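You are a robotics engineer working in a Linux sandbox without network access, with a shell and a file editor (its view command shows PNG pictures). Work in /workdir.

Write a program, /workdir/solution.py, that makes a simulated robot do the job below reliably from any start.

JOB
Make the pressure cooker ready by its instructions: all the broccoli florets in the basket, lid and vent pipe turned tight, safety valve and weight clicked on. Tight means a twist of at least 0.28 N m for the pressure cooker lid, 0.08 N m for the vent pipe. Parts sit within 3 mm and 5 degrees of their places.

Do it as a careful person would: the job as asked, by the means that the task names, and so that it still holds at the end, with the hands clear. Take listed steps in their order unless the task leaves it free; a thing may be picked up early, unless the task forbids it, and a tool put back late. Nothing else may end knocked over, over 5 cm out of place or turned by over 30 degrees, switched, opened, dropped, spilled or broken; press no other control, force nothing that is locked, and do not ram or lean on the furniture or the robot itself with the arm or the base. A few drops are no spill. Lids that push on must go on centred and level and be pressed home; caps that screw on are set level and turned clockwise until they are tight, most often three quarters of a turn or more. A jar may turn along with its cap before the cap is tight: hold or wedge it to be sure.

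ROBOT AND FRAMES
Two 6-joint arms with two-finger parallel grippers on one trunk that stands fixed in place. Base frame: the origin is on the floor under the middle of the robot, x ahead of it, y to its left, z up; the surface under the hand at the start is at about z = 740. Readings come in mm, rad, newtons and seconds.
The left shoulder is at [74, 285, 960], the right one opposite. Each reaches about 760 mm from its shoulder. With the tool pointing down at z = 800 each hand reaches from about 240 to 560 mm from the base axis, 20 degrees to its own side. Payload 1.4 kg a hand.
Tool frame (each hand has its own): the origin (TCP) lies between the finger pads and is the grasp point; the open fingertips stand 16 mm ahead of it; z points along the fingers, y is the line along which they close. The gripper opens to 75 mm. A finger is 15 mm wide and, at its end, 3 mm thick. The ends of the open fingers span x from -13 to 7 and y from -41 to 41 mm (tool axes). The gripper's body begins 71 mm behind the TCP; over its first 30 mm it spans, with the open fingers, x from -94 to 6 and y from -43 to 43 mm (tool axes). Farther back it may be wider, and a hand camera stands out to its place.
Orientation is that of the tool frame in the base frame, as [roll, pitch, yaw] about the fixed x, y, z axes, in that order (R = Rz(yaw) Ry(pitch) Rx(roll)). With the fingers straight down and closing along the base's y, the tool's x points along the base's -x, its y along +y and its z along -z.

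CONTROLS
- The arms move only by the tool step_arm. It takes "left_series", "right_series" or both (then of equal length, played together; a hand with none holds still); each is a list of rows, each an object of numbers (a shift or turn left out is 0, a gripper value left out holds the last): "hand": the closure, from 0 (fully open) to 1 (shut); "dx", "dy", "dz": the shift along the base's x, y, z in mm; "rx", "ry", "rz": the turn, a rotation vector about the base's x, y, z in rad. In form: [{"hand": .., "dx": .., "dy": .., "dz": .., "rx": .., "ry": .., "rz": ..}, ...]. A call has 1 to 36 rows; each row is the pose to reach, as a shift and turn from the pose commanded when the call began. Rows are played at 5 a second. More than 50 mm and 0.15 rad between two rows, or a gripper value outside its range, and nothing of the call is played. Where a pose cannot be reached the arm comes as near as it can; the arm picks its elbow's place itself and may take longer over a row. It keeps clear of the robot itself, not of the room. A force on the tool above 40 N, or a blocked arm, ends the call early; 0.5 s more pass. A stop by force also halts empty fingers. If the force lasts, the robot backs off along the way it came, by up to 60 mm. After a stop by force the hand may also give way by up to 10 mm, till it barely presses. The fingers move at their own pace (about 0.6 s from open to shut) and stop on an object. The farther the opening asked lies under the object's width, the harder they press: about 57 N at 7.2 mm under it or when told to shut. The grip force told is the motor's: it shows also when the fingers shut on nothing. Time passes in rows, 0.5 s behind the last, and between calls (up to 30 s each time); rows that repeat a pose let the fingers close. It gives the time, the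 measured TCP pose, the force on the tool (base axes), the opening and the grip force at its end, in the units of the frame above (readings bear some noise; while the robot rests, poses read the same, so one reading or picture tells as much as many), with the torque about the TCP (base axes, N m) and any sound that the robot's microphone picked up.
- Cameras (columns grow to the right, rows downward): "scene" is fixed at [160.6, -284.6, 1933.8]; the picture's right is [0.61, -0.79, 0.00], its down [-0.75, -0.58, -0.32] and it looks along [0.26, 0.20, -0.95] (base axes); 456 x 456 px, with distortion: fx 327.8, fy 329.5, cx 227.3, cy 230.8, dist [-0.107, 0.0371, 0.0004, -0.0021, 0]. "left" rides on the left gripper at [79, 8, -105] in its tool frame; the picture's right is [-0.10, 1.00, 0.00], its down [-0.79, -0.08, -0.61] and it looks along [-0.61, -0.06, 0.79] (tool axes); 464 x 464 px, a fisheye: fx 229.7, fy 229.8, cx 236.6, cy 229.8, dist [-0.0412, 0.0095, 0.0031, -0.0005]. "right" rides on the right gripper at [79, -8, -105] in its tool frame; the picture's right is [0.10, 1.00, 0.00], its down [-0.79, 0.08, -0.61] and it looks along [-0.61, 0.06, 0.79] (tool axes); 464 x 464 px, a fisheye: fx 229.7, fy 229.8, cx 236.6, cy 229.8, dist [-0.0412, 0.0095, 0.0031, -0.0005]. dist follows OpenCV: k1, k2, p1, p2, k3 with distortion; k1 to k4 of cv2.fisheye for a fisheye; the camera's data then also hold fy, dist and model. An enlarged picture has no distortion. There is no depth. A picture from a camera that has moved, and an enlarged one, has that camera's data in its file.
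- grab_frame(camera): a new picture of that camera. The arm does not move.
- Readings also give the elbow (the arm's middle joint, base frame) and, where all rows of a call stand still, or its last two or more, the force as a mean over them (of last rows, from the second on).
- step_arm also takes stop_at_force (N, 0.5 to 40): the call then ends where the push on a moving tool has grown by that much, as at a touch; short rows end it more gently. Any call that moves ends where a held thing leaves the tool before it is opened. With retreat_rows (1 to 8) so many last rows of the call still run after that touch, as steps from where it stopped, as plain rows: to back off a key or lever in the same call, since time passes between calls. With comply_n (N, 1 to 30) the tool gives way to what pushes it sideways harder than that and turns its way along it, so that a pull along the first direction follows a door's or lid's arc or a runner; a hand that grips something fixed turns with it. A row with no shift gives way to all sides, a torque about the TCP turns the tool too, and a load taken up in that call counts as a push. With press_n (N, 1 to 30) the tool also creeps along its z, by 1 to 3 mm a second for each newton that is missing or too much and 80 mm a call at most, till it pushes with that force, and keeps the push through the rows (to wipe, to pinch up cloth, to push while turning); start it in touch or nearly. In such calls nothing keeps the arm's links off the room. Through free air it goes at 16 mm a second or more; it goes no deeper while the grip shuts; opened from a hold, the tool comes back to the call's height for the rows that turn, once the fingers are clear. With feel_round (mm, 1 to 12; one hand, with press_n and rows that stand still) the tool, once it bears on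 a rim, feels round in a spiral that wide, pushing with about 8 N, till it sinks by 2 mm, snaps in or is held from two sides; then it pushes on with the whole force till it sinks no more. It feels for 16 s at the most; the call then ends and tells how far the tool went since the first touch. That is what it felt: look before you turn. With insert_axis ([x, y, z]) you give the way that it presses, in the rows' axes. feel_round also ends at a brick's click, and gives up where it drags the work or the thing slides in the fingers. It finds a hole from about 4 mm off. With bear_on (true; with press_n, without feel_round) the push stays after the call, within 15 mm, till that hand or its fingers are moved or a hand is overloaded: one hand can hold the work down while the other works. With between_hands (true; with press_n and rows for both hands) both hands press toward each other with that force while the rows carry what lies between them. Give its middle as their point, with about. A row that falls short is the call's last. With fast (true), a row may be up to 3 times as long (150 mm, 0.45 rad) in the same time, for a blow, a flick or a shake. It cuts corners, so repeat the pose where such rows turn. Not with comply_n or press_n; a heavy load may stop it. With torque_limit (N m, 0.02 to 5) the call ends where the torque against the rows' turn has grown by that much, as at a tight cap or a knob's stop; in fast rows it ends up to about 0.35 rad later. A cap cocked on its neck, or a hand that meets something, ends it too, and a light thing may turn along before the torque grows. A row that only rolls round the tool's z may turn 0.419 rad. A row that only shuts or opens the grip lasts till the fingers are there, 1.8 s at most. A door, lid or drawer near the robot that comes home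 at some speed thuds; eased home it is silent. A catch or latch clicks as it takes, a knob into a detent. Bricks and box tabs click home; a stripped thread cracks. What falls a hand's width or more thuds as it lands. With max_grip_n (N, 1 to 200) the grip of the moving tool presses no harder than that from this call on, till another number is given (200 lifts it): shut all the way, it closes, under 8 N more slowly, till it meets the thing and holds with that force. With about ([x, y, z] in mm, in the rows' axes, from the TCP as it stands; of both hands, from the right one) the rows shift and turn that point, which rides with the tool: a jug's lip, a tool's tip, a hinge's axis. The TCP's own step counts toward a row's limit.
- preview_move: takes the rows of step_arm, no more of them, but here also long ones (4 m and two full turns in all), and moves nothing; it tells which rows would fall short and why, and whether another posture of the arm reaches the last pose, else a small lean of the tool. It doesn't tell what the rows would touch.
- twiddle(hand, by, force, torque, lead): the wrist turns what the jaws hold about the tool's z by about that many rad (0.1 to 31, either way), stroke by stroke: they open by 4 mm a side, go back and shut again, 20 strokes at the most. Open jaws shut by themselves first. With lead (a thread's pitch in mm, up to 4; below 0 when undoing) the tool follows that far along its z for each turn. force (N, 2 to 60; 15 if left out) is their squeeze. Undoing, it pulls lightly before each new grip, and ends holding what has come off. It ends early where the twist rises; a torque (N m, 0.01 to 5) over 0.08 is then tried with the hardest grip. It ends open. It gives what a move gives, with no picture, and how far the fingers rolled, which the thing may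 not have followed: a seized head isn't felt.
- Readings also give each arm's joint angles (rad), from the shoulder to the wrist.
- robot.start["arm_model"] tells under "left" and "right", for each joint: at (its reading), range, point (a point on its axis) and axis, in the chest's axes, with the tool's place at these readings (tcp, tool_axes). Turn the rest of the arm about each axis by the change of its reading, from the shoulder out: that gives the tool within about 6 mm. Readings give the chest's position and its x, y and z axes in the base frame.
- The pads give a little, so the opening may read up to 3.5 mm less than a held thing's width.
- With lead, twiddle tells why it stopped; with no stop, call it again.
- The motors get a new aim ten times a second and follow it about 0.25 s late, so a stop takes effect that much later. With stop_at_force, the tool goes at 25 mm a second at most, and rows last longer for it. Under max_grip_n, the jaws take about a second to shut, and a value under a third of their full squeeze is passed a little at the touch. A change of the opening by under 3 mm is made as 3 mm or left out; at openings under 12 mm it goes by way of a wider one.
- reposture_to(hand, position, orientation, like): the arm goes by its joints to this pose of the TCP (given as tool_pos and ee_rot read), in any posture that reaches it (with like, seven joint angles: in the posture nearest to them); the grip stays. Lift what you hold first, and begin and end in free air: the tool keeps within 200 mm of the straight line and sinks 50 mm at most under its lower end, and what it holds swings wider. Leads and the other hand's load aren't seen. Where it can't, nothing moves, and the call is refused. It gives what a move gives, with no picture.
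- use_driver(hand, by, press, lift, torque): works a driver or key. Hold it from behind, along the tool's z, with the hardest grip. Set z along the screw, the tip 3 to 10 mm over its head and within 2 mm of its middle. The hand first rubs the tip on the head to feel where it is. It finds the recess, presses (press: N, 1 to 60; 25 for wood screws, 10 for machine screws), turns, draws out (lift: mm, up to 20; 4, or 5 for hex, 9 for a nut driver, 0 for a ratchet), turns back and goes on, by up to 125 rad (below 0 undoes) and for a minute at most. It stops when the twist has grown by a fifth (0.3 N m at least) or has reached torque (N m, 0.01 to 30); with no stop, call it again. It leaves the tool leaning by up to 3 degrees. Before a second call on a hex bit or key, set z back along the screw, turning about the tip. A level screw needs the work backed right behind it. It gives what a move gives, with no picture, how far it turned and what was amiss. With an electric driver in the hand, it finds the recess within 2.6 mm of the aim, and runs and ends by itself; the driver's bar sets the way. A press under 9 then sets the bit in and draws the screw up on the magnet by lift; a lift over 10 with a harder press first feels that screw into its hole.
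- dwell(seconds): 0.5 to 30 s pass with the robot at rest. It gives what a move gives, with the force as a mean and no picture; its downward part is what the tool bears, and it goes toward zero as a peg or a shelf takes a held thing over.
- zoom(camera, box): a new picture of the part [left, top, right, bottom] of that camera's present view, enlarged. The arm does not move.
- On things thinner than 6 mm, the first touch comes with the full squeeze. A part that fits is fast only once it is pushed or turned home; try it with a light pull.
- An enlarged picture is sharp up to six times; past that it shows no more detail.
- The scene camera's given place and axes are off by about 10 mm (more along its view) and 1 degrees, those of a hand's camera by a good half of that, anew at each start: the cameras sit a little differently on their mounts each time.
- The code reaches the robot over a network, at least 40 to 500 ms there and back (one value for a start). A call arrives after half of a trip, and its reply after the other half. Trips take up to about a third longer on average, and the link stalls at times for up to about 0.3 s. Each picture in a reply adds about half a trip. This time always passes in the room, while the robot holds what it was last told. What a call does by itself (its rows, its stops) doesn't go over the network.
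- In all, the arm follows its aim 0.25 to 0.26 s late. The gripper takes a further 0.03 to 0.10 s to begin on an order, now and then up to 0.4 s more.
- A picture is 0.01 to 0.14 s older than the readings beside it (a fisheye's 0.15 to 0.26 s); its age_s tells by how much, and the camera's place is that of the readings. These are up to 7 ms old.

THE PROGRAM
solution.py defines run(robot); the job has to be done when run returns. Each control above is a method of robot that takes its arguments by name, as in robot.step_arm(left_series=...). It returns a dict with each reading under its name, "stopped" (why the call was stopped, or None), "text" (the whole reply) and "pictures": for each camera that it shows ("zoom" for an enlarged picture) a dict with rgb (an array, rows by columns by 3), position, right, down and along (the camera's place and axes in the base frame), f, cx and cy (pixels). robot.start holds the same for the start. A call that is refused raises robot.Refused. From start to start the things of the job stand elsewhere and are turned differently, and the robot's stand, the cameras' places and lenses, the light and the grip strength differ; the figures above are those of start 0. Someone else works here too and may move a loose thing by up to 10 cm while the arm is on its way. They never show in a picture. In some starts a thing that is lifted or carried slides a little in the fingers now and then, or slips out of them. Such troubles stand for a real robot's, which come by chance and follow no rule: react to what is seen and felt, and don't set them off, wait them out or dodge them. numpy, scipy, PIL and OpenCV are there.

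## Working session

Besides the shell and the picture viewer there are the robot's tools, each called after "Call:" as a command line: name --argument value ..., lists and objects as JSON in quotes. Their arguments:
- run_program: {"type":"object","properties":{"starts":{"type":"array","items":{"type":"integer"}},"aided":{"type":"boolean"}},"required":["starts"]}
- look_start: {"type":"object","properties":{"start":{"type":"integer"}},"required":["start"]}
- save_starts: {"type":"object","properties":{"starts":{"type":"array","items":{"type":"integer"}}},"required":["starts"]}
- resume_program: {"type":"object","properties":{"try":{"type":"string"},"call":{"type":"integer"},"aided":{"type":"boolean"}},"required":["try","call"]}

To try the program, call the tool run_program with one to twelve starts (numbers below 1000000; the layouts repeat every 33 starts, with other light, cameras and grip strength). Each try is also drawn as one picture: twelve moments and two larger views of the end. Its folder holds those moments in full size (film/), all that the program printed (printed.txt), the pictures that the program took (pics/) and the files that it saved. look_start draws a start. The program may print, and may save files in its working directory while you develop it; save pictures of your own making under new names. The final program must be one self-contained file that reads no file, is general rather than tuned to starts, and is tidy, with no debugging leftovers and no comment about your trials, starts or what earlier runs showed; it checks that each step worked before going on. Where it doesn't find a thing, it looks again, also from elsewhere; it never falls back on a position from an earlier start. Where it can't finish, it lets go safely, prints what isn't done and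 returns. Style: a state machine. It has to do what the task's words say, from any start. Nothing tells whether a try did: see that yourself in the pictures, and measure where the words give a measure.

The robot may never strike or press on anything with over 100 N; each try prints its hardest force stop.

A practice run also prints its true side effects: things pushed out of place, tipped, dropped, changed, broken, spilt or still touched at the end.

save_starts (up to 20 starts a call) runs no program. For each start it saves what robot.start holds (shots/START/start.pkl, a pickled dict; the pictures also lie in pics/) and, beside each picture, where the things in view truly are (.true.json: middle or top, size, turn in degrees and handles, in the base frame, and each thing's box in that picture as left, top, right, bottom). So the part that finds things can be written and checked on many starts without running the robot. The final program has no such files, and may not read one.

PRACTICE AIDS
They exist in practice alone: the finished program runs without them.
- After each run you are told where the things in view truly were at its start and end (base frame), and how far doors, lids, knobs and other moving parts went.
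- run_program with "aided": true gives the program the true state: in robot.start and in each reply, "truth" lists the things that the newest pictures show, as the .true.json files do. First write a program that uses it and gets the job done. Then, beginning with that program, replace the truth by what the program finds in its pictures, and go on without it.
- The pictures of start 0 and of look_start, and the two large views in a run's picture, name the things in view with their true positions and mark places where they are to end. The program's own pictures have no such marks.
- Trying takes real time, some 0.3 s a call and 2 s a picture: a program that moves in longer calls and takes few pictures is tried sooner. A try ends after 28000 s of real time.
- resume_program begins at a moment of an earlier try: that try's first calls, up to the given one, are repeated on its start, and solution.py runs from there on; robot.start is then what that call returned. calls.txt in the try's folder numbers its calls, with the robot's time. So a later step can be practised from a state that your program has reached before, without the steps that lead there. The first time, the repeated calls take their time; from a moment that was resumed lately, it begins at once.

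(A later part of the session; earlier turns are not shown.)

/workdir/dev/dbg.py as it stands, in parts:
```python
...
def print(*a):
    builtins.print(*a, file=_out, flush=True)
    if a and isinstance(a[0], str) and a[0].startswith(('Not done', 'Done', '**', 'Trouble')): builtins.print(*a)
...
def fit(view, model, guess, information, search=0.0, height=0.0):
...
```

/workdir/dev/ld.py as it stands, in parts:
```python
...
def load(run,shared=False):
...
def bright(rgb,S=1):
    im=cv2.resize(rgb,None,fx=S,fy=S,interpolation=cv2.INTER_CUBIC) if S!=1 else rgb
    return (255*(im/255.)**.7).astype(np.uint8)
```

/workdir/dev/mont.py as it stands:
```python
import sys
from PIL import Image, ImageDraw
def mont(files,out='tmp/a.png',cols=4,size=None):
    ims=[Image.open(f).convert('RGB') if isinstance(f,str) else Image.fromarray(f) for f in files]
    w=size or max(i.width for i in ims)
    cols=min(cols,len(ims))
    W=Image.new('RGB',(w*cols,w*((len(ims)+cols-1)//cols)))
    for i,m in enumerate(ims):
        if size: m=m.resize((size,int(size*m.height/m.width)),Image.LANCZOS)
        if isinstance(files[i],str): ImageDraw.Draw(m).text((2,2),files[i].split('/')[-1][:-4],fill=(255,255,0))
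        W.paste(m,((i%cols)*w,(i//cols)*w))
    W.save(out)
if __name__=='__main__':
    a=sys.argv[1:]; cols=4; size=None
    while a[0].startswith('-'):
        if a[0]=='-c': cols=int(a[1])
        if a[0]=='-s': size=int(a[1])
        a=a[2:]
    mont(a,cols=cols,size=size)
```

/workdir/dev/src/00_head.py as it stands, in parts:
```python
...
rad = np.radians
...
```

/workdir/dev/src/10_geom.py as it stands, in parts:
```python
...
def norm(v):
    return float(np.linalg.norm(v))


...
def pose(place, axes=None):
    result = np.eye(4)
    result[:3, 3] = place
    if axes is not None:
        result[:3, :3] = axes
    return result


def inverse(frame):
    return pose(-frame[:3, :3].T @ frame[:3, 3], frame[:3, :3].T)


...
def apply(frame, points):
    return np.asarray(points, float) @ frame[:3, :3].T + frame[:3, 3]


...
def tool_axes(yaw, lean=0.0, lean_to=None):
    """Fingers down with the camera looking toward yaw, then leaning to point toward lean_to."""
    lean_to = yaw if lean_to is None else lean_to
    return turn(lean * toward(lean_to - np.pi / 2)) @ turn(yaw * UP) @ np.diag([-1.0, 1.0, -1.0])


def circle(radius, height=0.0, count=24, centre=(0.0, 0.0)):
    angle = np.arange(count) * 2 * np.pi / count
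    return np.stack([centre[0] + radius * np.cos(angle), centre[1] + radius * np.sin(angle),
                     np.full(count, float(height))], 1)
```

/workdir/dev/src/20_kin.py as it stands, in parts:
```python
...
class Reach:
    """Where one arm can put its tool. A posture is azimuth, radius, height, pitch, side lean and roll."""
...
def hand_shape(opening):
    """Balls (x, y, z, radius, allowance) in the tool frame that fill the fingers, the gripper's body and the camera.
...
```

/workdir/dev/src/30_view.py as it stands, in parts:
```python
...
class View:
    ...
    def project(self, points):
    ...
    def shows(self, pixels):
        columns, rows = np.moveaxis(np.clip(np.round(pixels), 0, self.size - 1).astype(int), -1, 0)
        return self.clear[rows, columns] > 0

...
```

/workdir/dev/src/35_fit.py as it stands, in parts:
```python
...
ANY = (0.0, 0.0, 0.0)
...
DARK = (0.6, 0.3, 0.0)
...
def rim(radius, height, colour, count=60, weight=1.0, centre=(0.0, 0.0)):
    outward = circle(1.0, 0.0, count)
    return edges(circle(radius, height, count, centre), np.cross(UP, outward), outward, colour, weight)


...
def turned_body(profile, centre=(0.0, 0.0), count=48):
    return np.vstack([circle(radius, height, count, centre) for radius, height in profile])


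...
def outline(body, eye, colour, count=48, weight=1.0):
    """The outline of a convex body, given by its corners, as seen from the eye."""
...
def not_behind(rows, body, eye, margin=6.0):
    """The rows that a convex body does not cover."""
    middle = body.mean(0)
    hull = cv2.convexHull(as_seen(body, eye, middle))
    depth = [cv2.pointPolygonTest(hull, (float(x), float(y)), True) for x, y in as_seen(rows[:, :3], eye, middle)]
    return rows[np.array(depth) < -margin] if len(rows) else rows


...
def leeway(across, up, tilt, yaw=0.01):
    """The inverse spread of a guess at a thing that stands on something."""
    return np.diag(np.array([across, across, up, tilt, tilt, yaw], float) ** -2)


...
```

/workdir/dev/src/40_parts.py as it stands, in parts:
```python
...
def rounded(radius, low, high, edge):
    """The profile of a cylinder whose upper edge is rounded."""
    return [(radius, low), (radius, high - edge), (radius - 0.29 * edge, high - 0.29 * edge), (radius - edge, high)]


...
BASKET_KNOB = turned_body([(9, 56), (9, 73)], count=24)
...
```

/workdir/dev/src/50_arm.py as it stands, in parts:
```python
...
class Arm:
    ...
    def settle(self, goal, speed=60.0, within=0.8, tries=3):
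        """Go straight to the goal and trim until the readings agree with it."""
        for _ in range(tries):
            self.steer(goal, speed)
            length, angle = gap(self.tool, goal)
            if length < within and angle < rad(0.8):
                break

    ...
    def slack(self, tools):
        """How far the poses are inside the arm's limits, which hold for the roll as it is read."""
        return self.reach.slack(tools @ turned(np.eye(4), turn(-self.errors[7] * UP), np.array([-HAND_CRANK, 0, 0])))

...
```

View /workdir/tmp/a.png

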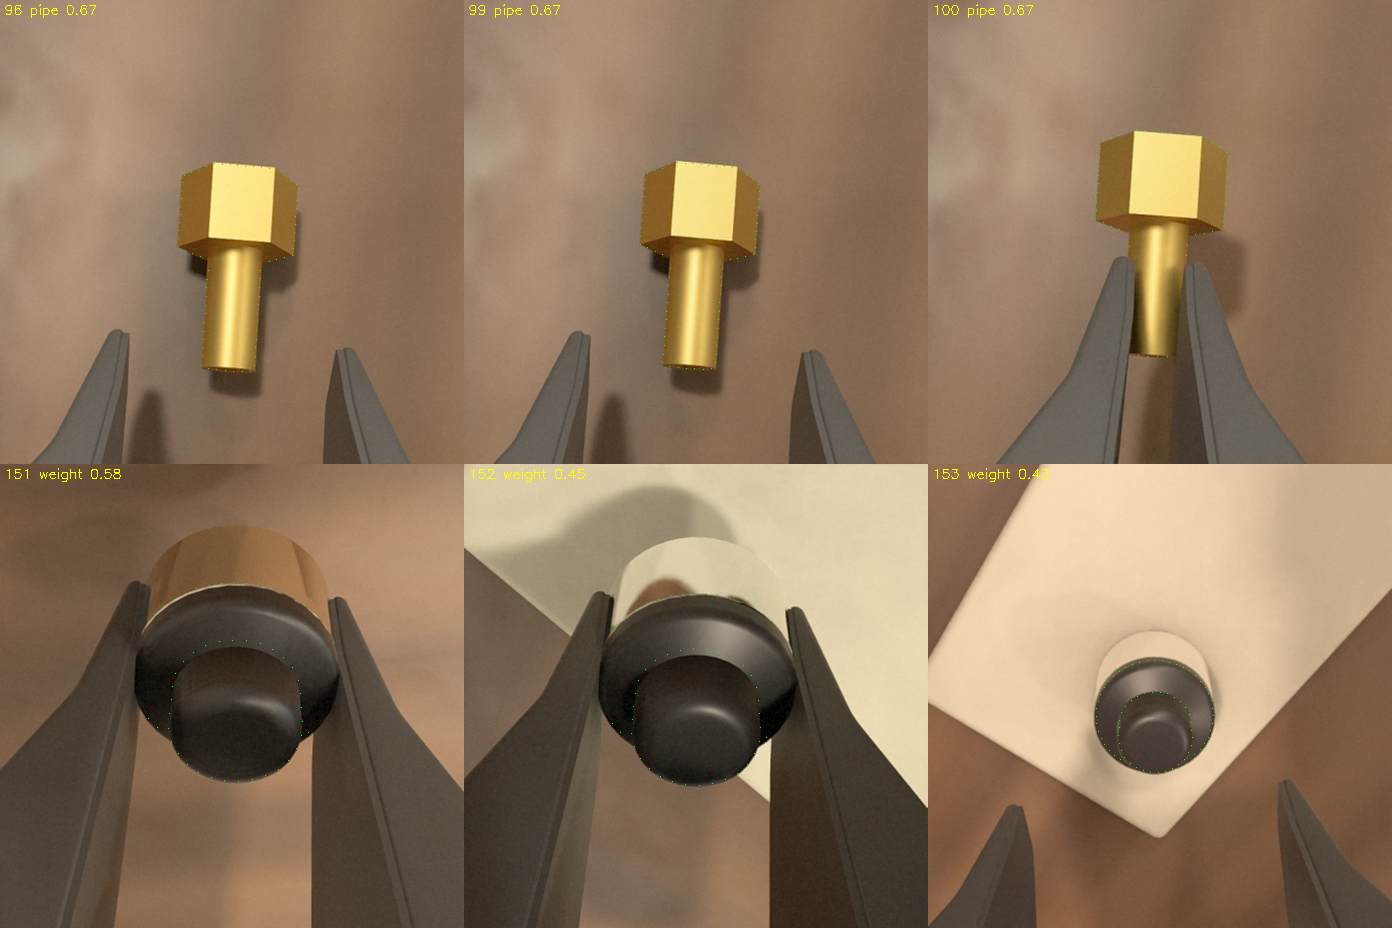

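```bash
cd /workdir
python3 - <<'E'
import sys; sys.path.insert(0,'dev')
from ld import *
import json,glob
for f in sorted(glob.glob('shots/*/pics/*scene*.true.json'),key=lambda s:int(s.split('/')[1])):
    T=json.load(open(f)); T=T if isinstance(T,list) else T.get('things',T)
    d={t['name'].split()[-1] if 'board' not in t['name'] else t['name'].split()[1]:t for t in T}
    c=lambda n: np.array(d[n].get('centre',d[n].get('middle')))[:2] if n in d else np.full(2,np.nan)
    print(f.split('/')[1],'prep',c('prep'),'lid',c('lid'),'D %.0f'%norm(c('lid')-[60,300]),'pot',c('pot'),'D %.0f'%norm(c('pot')-[60,300]),'basket D %.0f'%norm(c('basket')-[60,300]),'trivet',c('trivet'))
R=Reach([60,300,960])
for name,z,depth in (('knob',47,3),('knob',52,13),('socket',31,13),('dome',26,16)):
  for roll in (0,45,90):
    out=[]
    for lean in (45,50,55,60,65,70):
        best=None
        for D in range(600,860,2):
            ax=tool_axes(rad(roll),rad(lean),0.0); tool=pose(np.array([60+D,300,740+z])-depth*ax[:,2],ax)
            if R.slack(tool)>-3: best=D
        b=hand_shape(60 if name=='knob' else 35 if name=='socket' else 0); zz=(b[:,:3]@ax.T)[:,2]-depth*ax[2,2]+z-b[:,3]
        out.append((lean,best,round(zz[b[:,2]<-30].min())))
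    print(name,z,depth,'roll',roll,out)
E
```

```text
0 prep [335.  10.] lid [571. 404.] D 521 pot [632.  84.] D 611 basket D 588 trivet [430. 215.]
1 prep [435.  10.] lid [740. 280.] D 680 pot [620.  10.] D 631 basket D 649 trivet [479. 215.]
2 prep [385. 160.] lid [745. 379.] D 690 pot [629. 102.] D 602 basket D 511 trivet [443. 353.]
3 prep [335. 160.] lid [668. 444.] D 625 pot [520. 160.] D 481 basket D 462 trivet [417. 362.]
4 prep [335.  60.] lid [720. 348.] D 662 pot [520.  60.] D 519 basket D 546 trivet [377. 272.]
5 prep [335.  60.] lid [540. 392.] D 489 pot [562.  63.] D 555 basket D 547 trivet [380. 260.]
6 prep [402. 111.] lid [754. 295.] D 694 pot [626.   8.] D 637 basket D 541 trivet [469. 339.]
7 prep [435. 160.] lid [665. 478.] D 631 pot [620. 160.] D 577 basket D 544 trivet [508. 383.]
8 prep [335.  10.] lid [646. 339.] D 587 pot [520.  10.] D 544 basket D 618 trivet [389. 207.]
9 prep [370.   4.] lid [671. 343.] D 613 pot [570.  10.] D 587 basket D 617 trivet [430. 210.]
10 prep [276. 107.] lid [543. 340.] D 485 pot [478.  98.] D 464 basket D 483 trivet [325. 311.]
11 prep [nan nan] lid [790. 476.] D 751 pot [620.  60.] D 609 basket D 609 trivet [554. 275.]
knob 47 3 roll 0 [(45, 670, 43), (50, 688, 30), (55, 704, 17), (60, 720, 4), (65, 732, -8), (70, 742, -21)]
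knob 47 3 roll 45 [(45, 680, 46), (50, 696, 42), (55, 712, 38), (60, 724, 27), (65, 736, 15), (70, 744, 3)]
knob 47 3 roll 90 [(45, 702, 37), (50, 716, 31), (55, 728, 26), (60, 738, 21), (65, 746, 15), (70, 750, 8)]
knob 52 13 roll 0 [(45, 676, 55), (50, 696, 42), (55, 712, 28), (60, 728, 14), (65, 742, 1), (70, 752, -13)]
knob 52 13 roll 45 [(45, 686, 59), (50, 704, 54), (55, 720, 49), (60, 734, 37), (65, 746, 24), (70, 754, 12)]
knob 52 13 roll 90 [(45, 708, 49), (50, 724, 43), (55, 736, 37), (60, 748, 31), (65, 756, 24), (70, 762, 16)]
socket 31 13 roll 0 [(45, 678, 34), (50, 696, 21), (55, 712, 7), (60, 728, -7), (65, 740, -20), (70, 750, -34)]
socket 31 13 roll 45 [(45, 686, 44), (50, 704, 39), (55, 720, 28), (60, 732, 16), (65, 744, 3), (70, 752, -9)]
socket 31 13 roll 90 [(45, 708, 36), (50, 722, 31), (55, 736, 26), (60, 746, 21), (65, 752, 14), (70, 758, 7)]
dome 26 16 roll 0 [(45, 680, 31), (50, 698, 17), (55, 716, 4), (60, 730, -10), (65, 742, -24), (70, 752, -38)]
dome 26 16 roll 45 [(45, 688, 49), (50, 706, 37), (55, 722, 25), (60, 734, 12), (65, 746, -1), (70, 754, -13)]
dome 26 16 roll 90 [(45, 710, 46), (50, 724, 42), (55, 738, 37), (60, 748, 33), (65, 754, 26), (70, 760, 18)]
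```

```bash
cd /workdir && cat > dev/refit.py <<'E'
# refit logged fits with other models: cases(name) -> (view, logged fit, truth)
from ld import *
import os
def cases(name,runs,least=0.3,near=25):
    out=[]
    for r in runs:
        L=load(r)
        for i,e in enumerate(L):
            fs=[f for f in e.get('fits',[]) if f['name']==name]
            if not fs: continue
            f=max(fs,key=lambda f:f['score'])
            ts=[t for t in e['truth'] or [] if t['name'].split()[-1]==name]
            if not ts: continue
            t=ts[0]; c=apply(f['frame'],[0,0,t['size'][2]/2])
            if norm(c-t['centre'])<near: out.append((r,i,e['v'],f,t))
    return out
def sheet(items,cols=5,S=300):
    ims=[]
    for v,pts,label in items:
        u=v.project(pts); lo,hi=u.min(0),u.max(0); c=(lo+hi)/2; h=max(hi-lo)*.65; k=S/(2*h)
        M=np.array([[k,0,S/2-k*c[0]],[0,k,S/2-k*c[1]]]); im=bright(cv2.warpAffine(v.rgb,M,(S,S),flags=cv2.INTER_CUBIC))
        for p in u[v.shows(u)]@M[:,:2].T+M[:,2]: cv2.circle(im,(int(round(p[0])),int(round(p[1]))),1,(0,255,0),-1)
        cv2.putText(im,label,(3,13),0,.45,(255,255,0),1); ims.append(im)
    while len(ims)%cols: ims.append(0*ims[0])
    cv2.imwrite('/workdir/tmp/a.png',np.vstack([np.hstack(ims[i:i+cols]) for i in range(0,len(ims),cols)])[...,::-1])
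E
cat > tmp/t20.py <<'E'
import sys; sys.path.insert(0,'dev')
from refit import *
C=cases('weight',['016_start5','017_start0'])
C=C[:12]+C[12:60:3]
print(len(C))
def m1(knob0=25,col=DARK,body=0.5,inner=0.3):
    CAP=turned_body([(15,18),(15,20)]); KN=turned_body(rounded(9,knob0,33,2)); BODY=turned_body([(15,0),(15,18)])
    def f(eye):
        k=outline(KN,eye,col,40); free=not_behind(k,CAP,eye,0)
        rows=[not_behind(outline(CAP,eye,col),KN,eye),free]
        if inner: rows.append(outline(KN,eye,ANY,32,inner))
        if body: rows.append(not_behind(outline(BODY,eye,ANY,48,body),CAP,eye))
        return np.vstack(rows)
    return f
for name,m in dict(old=weight_edges,a=m1(),b=m1(body=0),c=m1(body=0,inner=0),d=m1(col=(.33,.33,.33)),e=m1(23),f=m1(body=1,inner=.5)).items():
    S=[];E=[];items=[]
    for r,i,v,f,t in C:
        g=fit(v,m,f['frame'],leeway(3,3,0.025,0.2),4,22); S.append(g.score); E.append(apply(g.frame,[0,0,t['size'][2]/2])-t['centre'])
        items.append((v,apply(g.frame,m(apply(inverse(g.frame),v.eye))[:,:3]),'%s %d %.2f'%(r[:3],i,g.score)))
    print(name,np.array(S),'\n  z',np.array(E)[:,2].round(0))
    if name=='a': sheet(items[:20])
E
python3 tmp/t20.py
```

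```text
23
old [0.65 0.62 0.49 0.52 0.42 0.45 0.4  0.43 0.37 0.45 0.47 0.41 0.59 0.58 0.42 0.4  0.27 0.25 0.27 0.28 0.26 0.28 0.28] 
  z [ -7.  -5.  -4.  -0.   1.  -7.  -6.  -2.  -1.  -2.  -3.  -2.  -5.   2.  -1.  -1. -12. -11. -11. -11. -11. -11. -12.]
a [0.66 0.68 0.69 0.66 0.72 0.71 0.71 0.6  0.68 0.59 0.61 0.63 0.68 0.71 0.63 0.5  0.29 0.28 0.3  0.28 0.29 0.31 0.29] 
  z [ -2.  -2.  -1.  -1.   0.  -2.   0.   0.   0.  -0.  -1.  -1.  -0.   1.   1.   1. -13. -14. -13. -13. -13. -12. -13.]
b [0.73 0.74 0.75 0.71 0.78 0.74 0.72 0.73 0.65 0.71 0.72 0.67 0.73 0.74 0.69 0.6  0.27 0.27 0.28 0.27 0.27 0.28 0.26] 
  z [ -2.  -1.  -1.  -1.   0.  -2.   0.   0.   0.  -0.  -1.  -1.  -0.   1.   1.   1. -12. -13. -12. -13. -13. -13. -12.]
c [0.79 0.8  0.82 0.76 0.84 0.8  0.76 0.76 0.71 0.74 0.76 0.7  0.8  0.81 0.74 0.66 0.27 0.26 0.29 0.26 0.27 0.28 0.26] 
  z [ -2.  -1.  -1.  -1.   0.  -2.   0.   0.   0.  -0.  -1.  -1.  -0.   1.   1.   0. -14. -14. -13. -13. -13. -13. -14.]
d [0.65 0.67 0.69 0.65 0.72 0.72 0.71 0.6  0.71 0.62 0.62 0.62 0.68 0.69 0.64 0.51 0.3  0.28 0.31 0.28 0.3  0.31 0.27] 
  z [ -2.  -1.  -1.  -1.   0.  -2.   0.   0.   0.  -0.  -1.  -1.   0.   1.   1.   0. -13. -14. -13. -14. -13. -12. -12.]
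e [0.65 0.67 0.68 0.65 0.71 0.7  0.71 0.58 0.65 0.58 0.62 0.6  0.69 0.7  0.63 0.49 0.27 0.27 0.28 0.25 0.27 0.27 0.27] 
  z [ -2.  -2.  -1.  -1.   0.  -2.   0.  -0.   0.  -0.  -1.  -1.  -0.   1.   1.   1. -14. -14. -13. -11. -14. -13. -14.]
f [0.6  0.62 0.62 0.62 0.66 0.67 0.67 0.67 0.68 0.53 0.54 0.69 0.63 0.66 0.67 0.42 0.32 0.35 0.34 0.35 0.32 0.36 0.36] 
  z [ -2.  -2.  -1.  -1.   0.  -2.   0.  -0.   0.  -0.  -1.  -0.  -0.   1.   1.   0. -12. -11. -12. -12. -12. -11. -12.]
```

View /workdir/tmp/a.png

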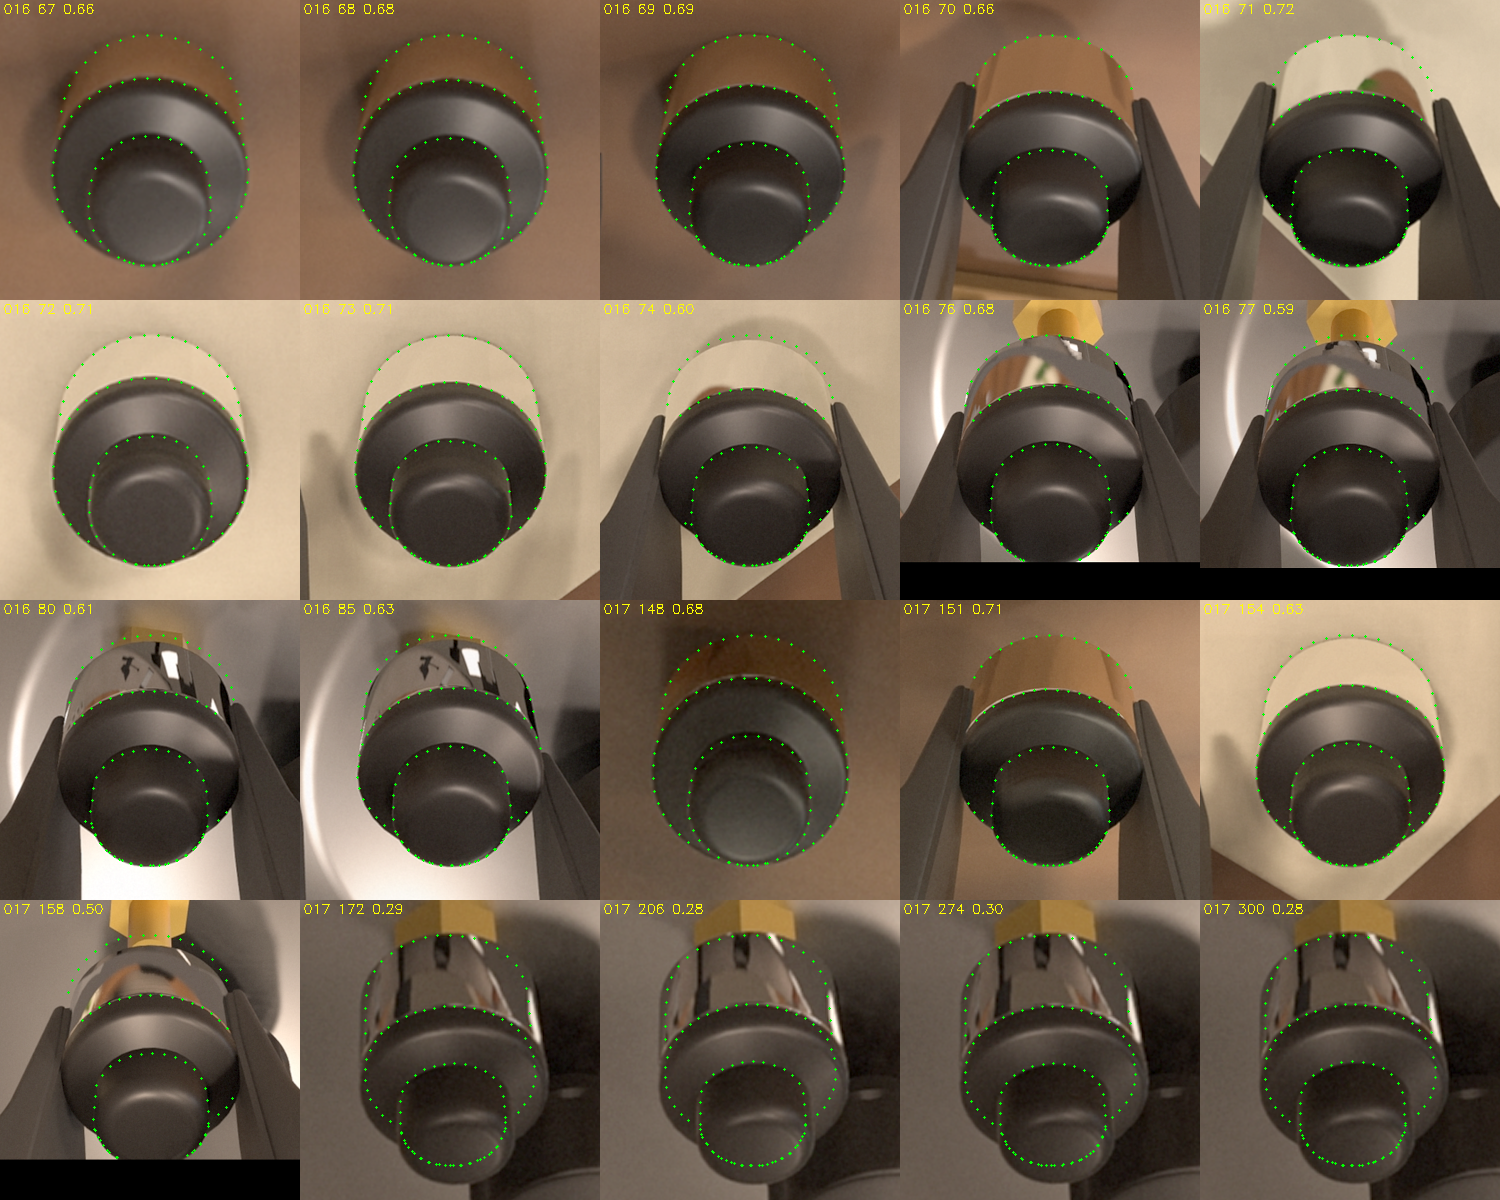

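```bash
cd /workdir && cat > tmp/t21.py <<'E'
import sys; sys.path.insert(0,'dev')
from refit import *
C=cases('weight',['016_start5','017_start0'])
C=C[:12:2]+C[12:30]
print([c[1] for c in C])
def m1(col=DARK,body=0.5,inner=0.5,low=0.5):
    CAP=turned_body([(15,18),(15,20)]); KN=turned_body(rounded(9,25,33,2)); BODY=turned_body([(14.5,0),(15,low),(15,18)])
    def f(eye):
        k=outline(KN,eye,col,40); free=not_behind(k,CAP,eye,0)
        rows=[not_behind(outline(CAP,eye,col),KN,eye),free]
        if inner: rows.append(outline(KN,eye,ANY,32,inner))
        if body: rows.append(not_behind(outline(BODY,eye,ANY,48,body),CAP,eye))
        return np.vstack(rows)
    return f
def m2():
    CAP=turned_body([(15,18),(15,20)]); KN=turned_body(rounded(9,25,33,2)); BODY=turned_body([(14.5,0),(15,.5),(15,18)])
    return lambda eye: np.vstack([not_behind(outline(CAP,eye,ANY),KN,eye),outline(KN,eye,ANY,32),not_behind(outline(BODY,eye,ANY,32),CAP,eye)])
for name,m in dict(a=m1(),any=m1(ANY),m2=m2()).items():
    S=[];E=[];items=[]
    for r,i,v,f,t in C:
        fr=f['frame']
        if r.startswith('017') and i>159: fr=pose(np.array(t['centre'])+[4,0,-16.5])
        g=fit(v,m,fr,leeway(3,3,0.04,0.2),4,22); S.append(g.score); E.append(apply(g.frame,[0,0,t['size'][2]/2])-t['centre'])
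        items.append((v,apply(g.frame,m(apply(inverse(g.frame),v.eye))[:,:3]),'%s %d %.2f'%(r[:3],i,g.score)))
    print(name,np.array(S),'\n  z',np.array(E)[:,2].round(0))
    if name=='m2': keep=items[11:21]
# basket in pot
def b0(col,knob=0,floor=0):
    def f(eye):
        rows=[rim(73,40,col)]
        if knob: rows.append(outline(BASKET_KNOB,eye,(.33,.33,.33),16,knob))
        if floor: rows.append(rim(floor,2,ANY,40))
        return np.vstack(rows)
    return f
B=[c for c in cases('basket',['013_start0','015_start5','017_start0','017_start2','017_start8','017_start11'],near=12) if 804<c[4]['centre'][2]<812 and c[2].eye[2]<1120]
B=[c for k,c in enumerate(B) if k<2 or c[0]!=B[k-2][0]]
print([(c[0],c[1]) for c in B])
LIGHT=(-.33,-.33,-.33)
for name,m in dict(old=basket_edges,any=b0(ANY),light=b0(LIGHT),knob=b0(LIGHT,1),anyknob=b0(ANY,1)).items():
    S=[];E=[];items=[]
    for r,i,v,f,t in B:
        g=fit(v,m,f['frame'],leeway(5,2.5,0.02),5,40); S.append(g.score); E.append(apply(g.frame,[0,0,t['size'][2]/2])-t['centre'])
        items.append((v,apply(g.frame,m(apply(inverse(g.frame),v.eye))[:,:3]),'%s %d %.2f'%(r[:3],i,g.score)))
    print(name,np.array(S),'\n  z',np.array(E)[:,2].round(1))
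    if name=='knob': keep+=items[:10]
sheet(keep)
E
python3 tmp/t21.py
```

```text
[67, 69, 71, 73, 76, 80, 148, 149, 150, 151, 152, 153, 154, 155, 157, 158, 160, 162, 172, 188, 198, 206, 222, 250]
a [0.64 0.65 0.7  0.69 0.69 0.72 0.65 0.65 0.63 0.67 0.62 0.68 0.69 0.56 0.52 0.47 0.48 0.46 0.55 0.54 0.56 0.55 0.55 0.57] 
  z [-2. -1.  0.  0.  1. -1. -0.  1.  1.  1. -0. -1.  2.  1.  1.  0.  0.  1.  1.  1.  1.  1.  1.  1.]
any [0.61 0.63 0.69 0.69 0.66 0.73 0.63 0.63 0.62 0.66 0.63 0.67 0.69 0.55 0.53 0.47 0.52 0.5  0.66 0.65 0.55 0.66 0.66 0.57] 
  z [-2. -1.  0.  0.  0. -1. -0.  1.  1.  1.  1. -1.  2.  1.  1.  0.  0.  2.  2.  2.  1.  2.  2.  1.]
m2 [0.57 0.55 0.59 0.61 0.63 0.62 0.51 0.56 0.54 0.62 0.61 0.61 0.62 0.56 0.4  0.34 0.47 0.48 0.59 0.59 0.51 0.59 0.58 0.51] 
  z [-3. -1.  0.  0.  0. -1. -4.  1.  0.  2.  1. -1.  2.  1.  1. -2.  0. -0.  2.  2.  1.  2.  2.  1.]
[('013_start0', 13), ('013_start0', 14), ('015_start5', 49), ('015_start5', 50), ('017_start0', 52), ('017_start0', 53), ('017_start2', 44), ('017_start8', 48), ('017_start8', 50), ('017_start11', 59)]
old [0.44 0.41 0.45 0.44 0.44 0.42 0.36 0.32 0.42 0.43] 
  z [2.6 3.2 1.6 1.6 2.4 2.6 1.4 2.2 8.1 2.3]
any [0.84 0.85 0.88 0.88 0.85 0.85 0.86 0.82 0.53 0.82] 
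  z [-1.3 -1.2 -2.7 -2.5 -1.5 -1.5 -1.7 -1.   6.1 -1.9]
light [0.87 0.87 0.9  0.9  0.87 0.88 0.88 0.84 0.81 0.84] 
  z [-1.4 -1.2 -2.7 -2.5 -1.5 -1.5 -1.7 -1.1 -0.1 -2. ]
knob [0.84 0.85 0.87 0.87 0.82 0.86 0.84 0.81 0.77 0.82] 
  z [-1.5 -1.3 -2.8 -2.6 -1.5 -1.5 -1.6 -1.1 -0.1 -1.9]
anyknob [0.82 0.83 0.85 0.86 0.8  0.83 0.82 0.79 0.47 0.81] 
  z [-1.4 -1.3 -2.8 -2.6 -1.5 -1.5 -1.6 -1.1  6.8 -1.9]
```

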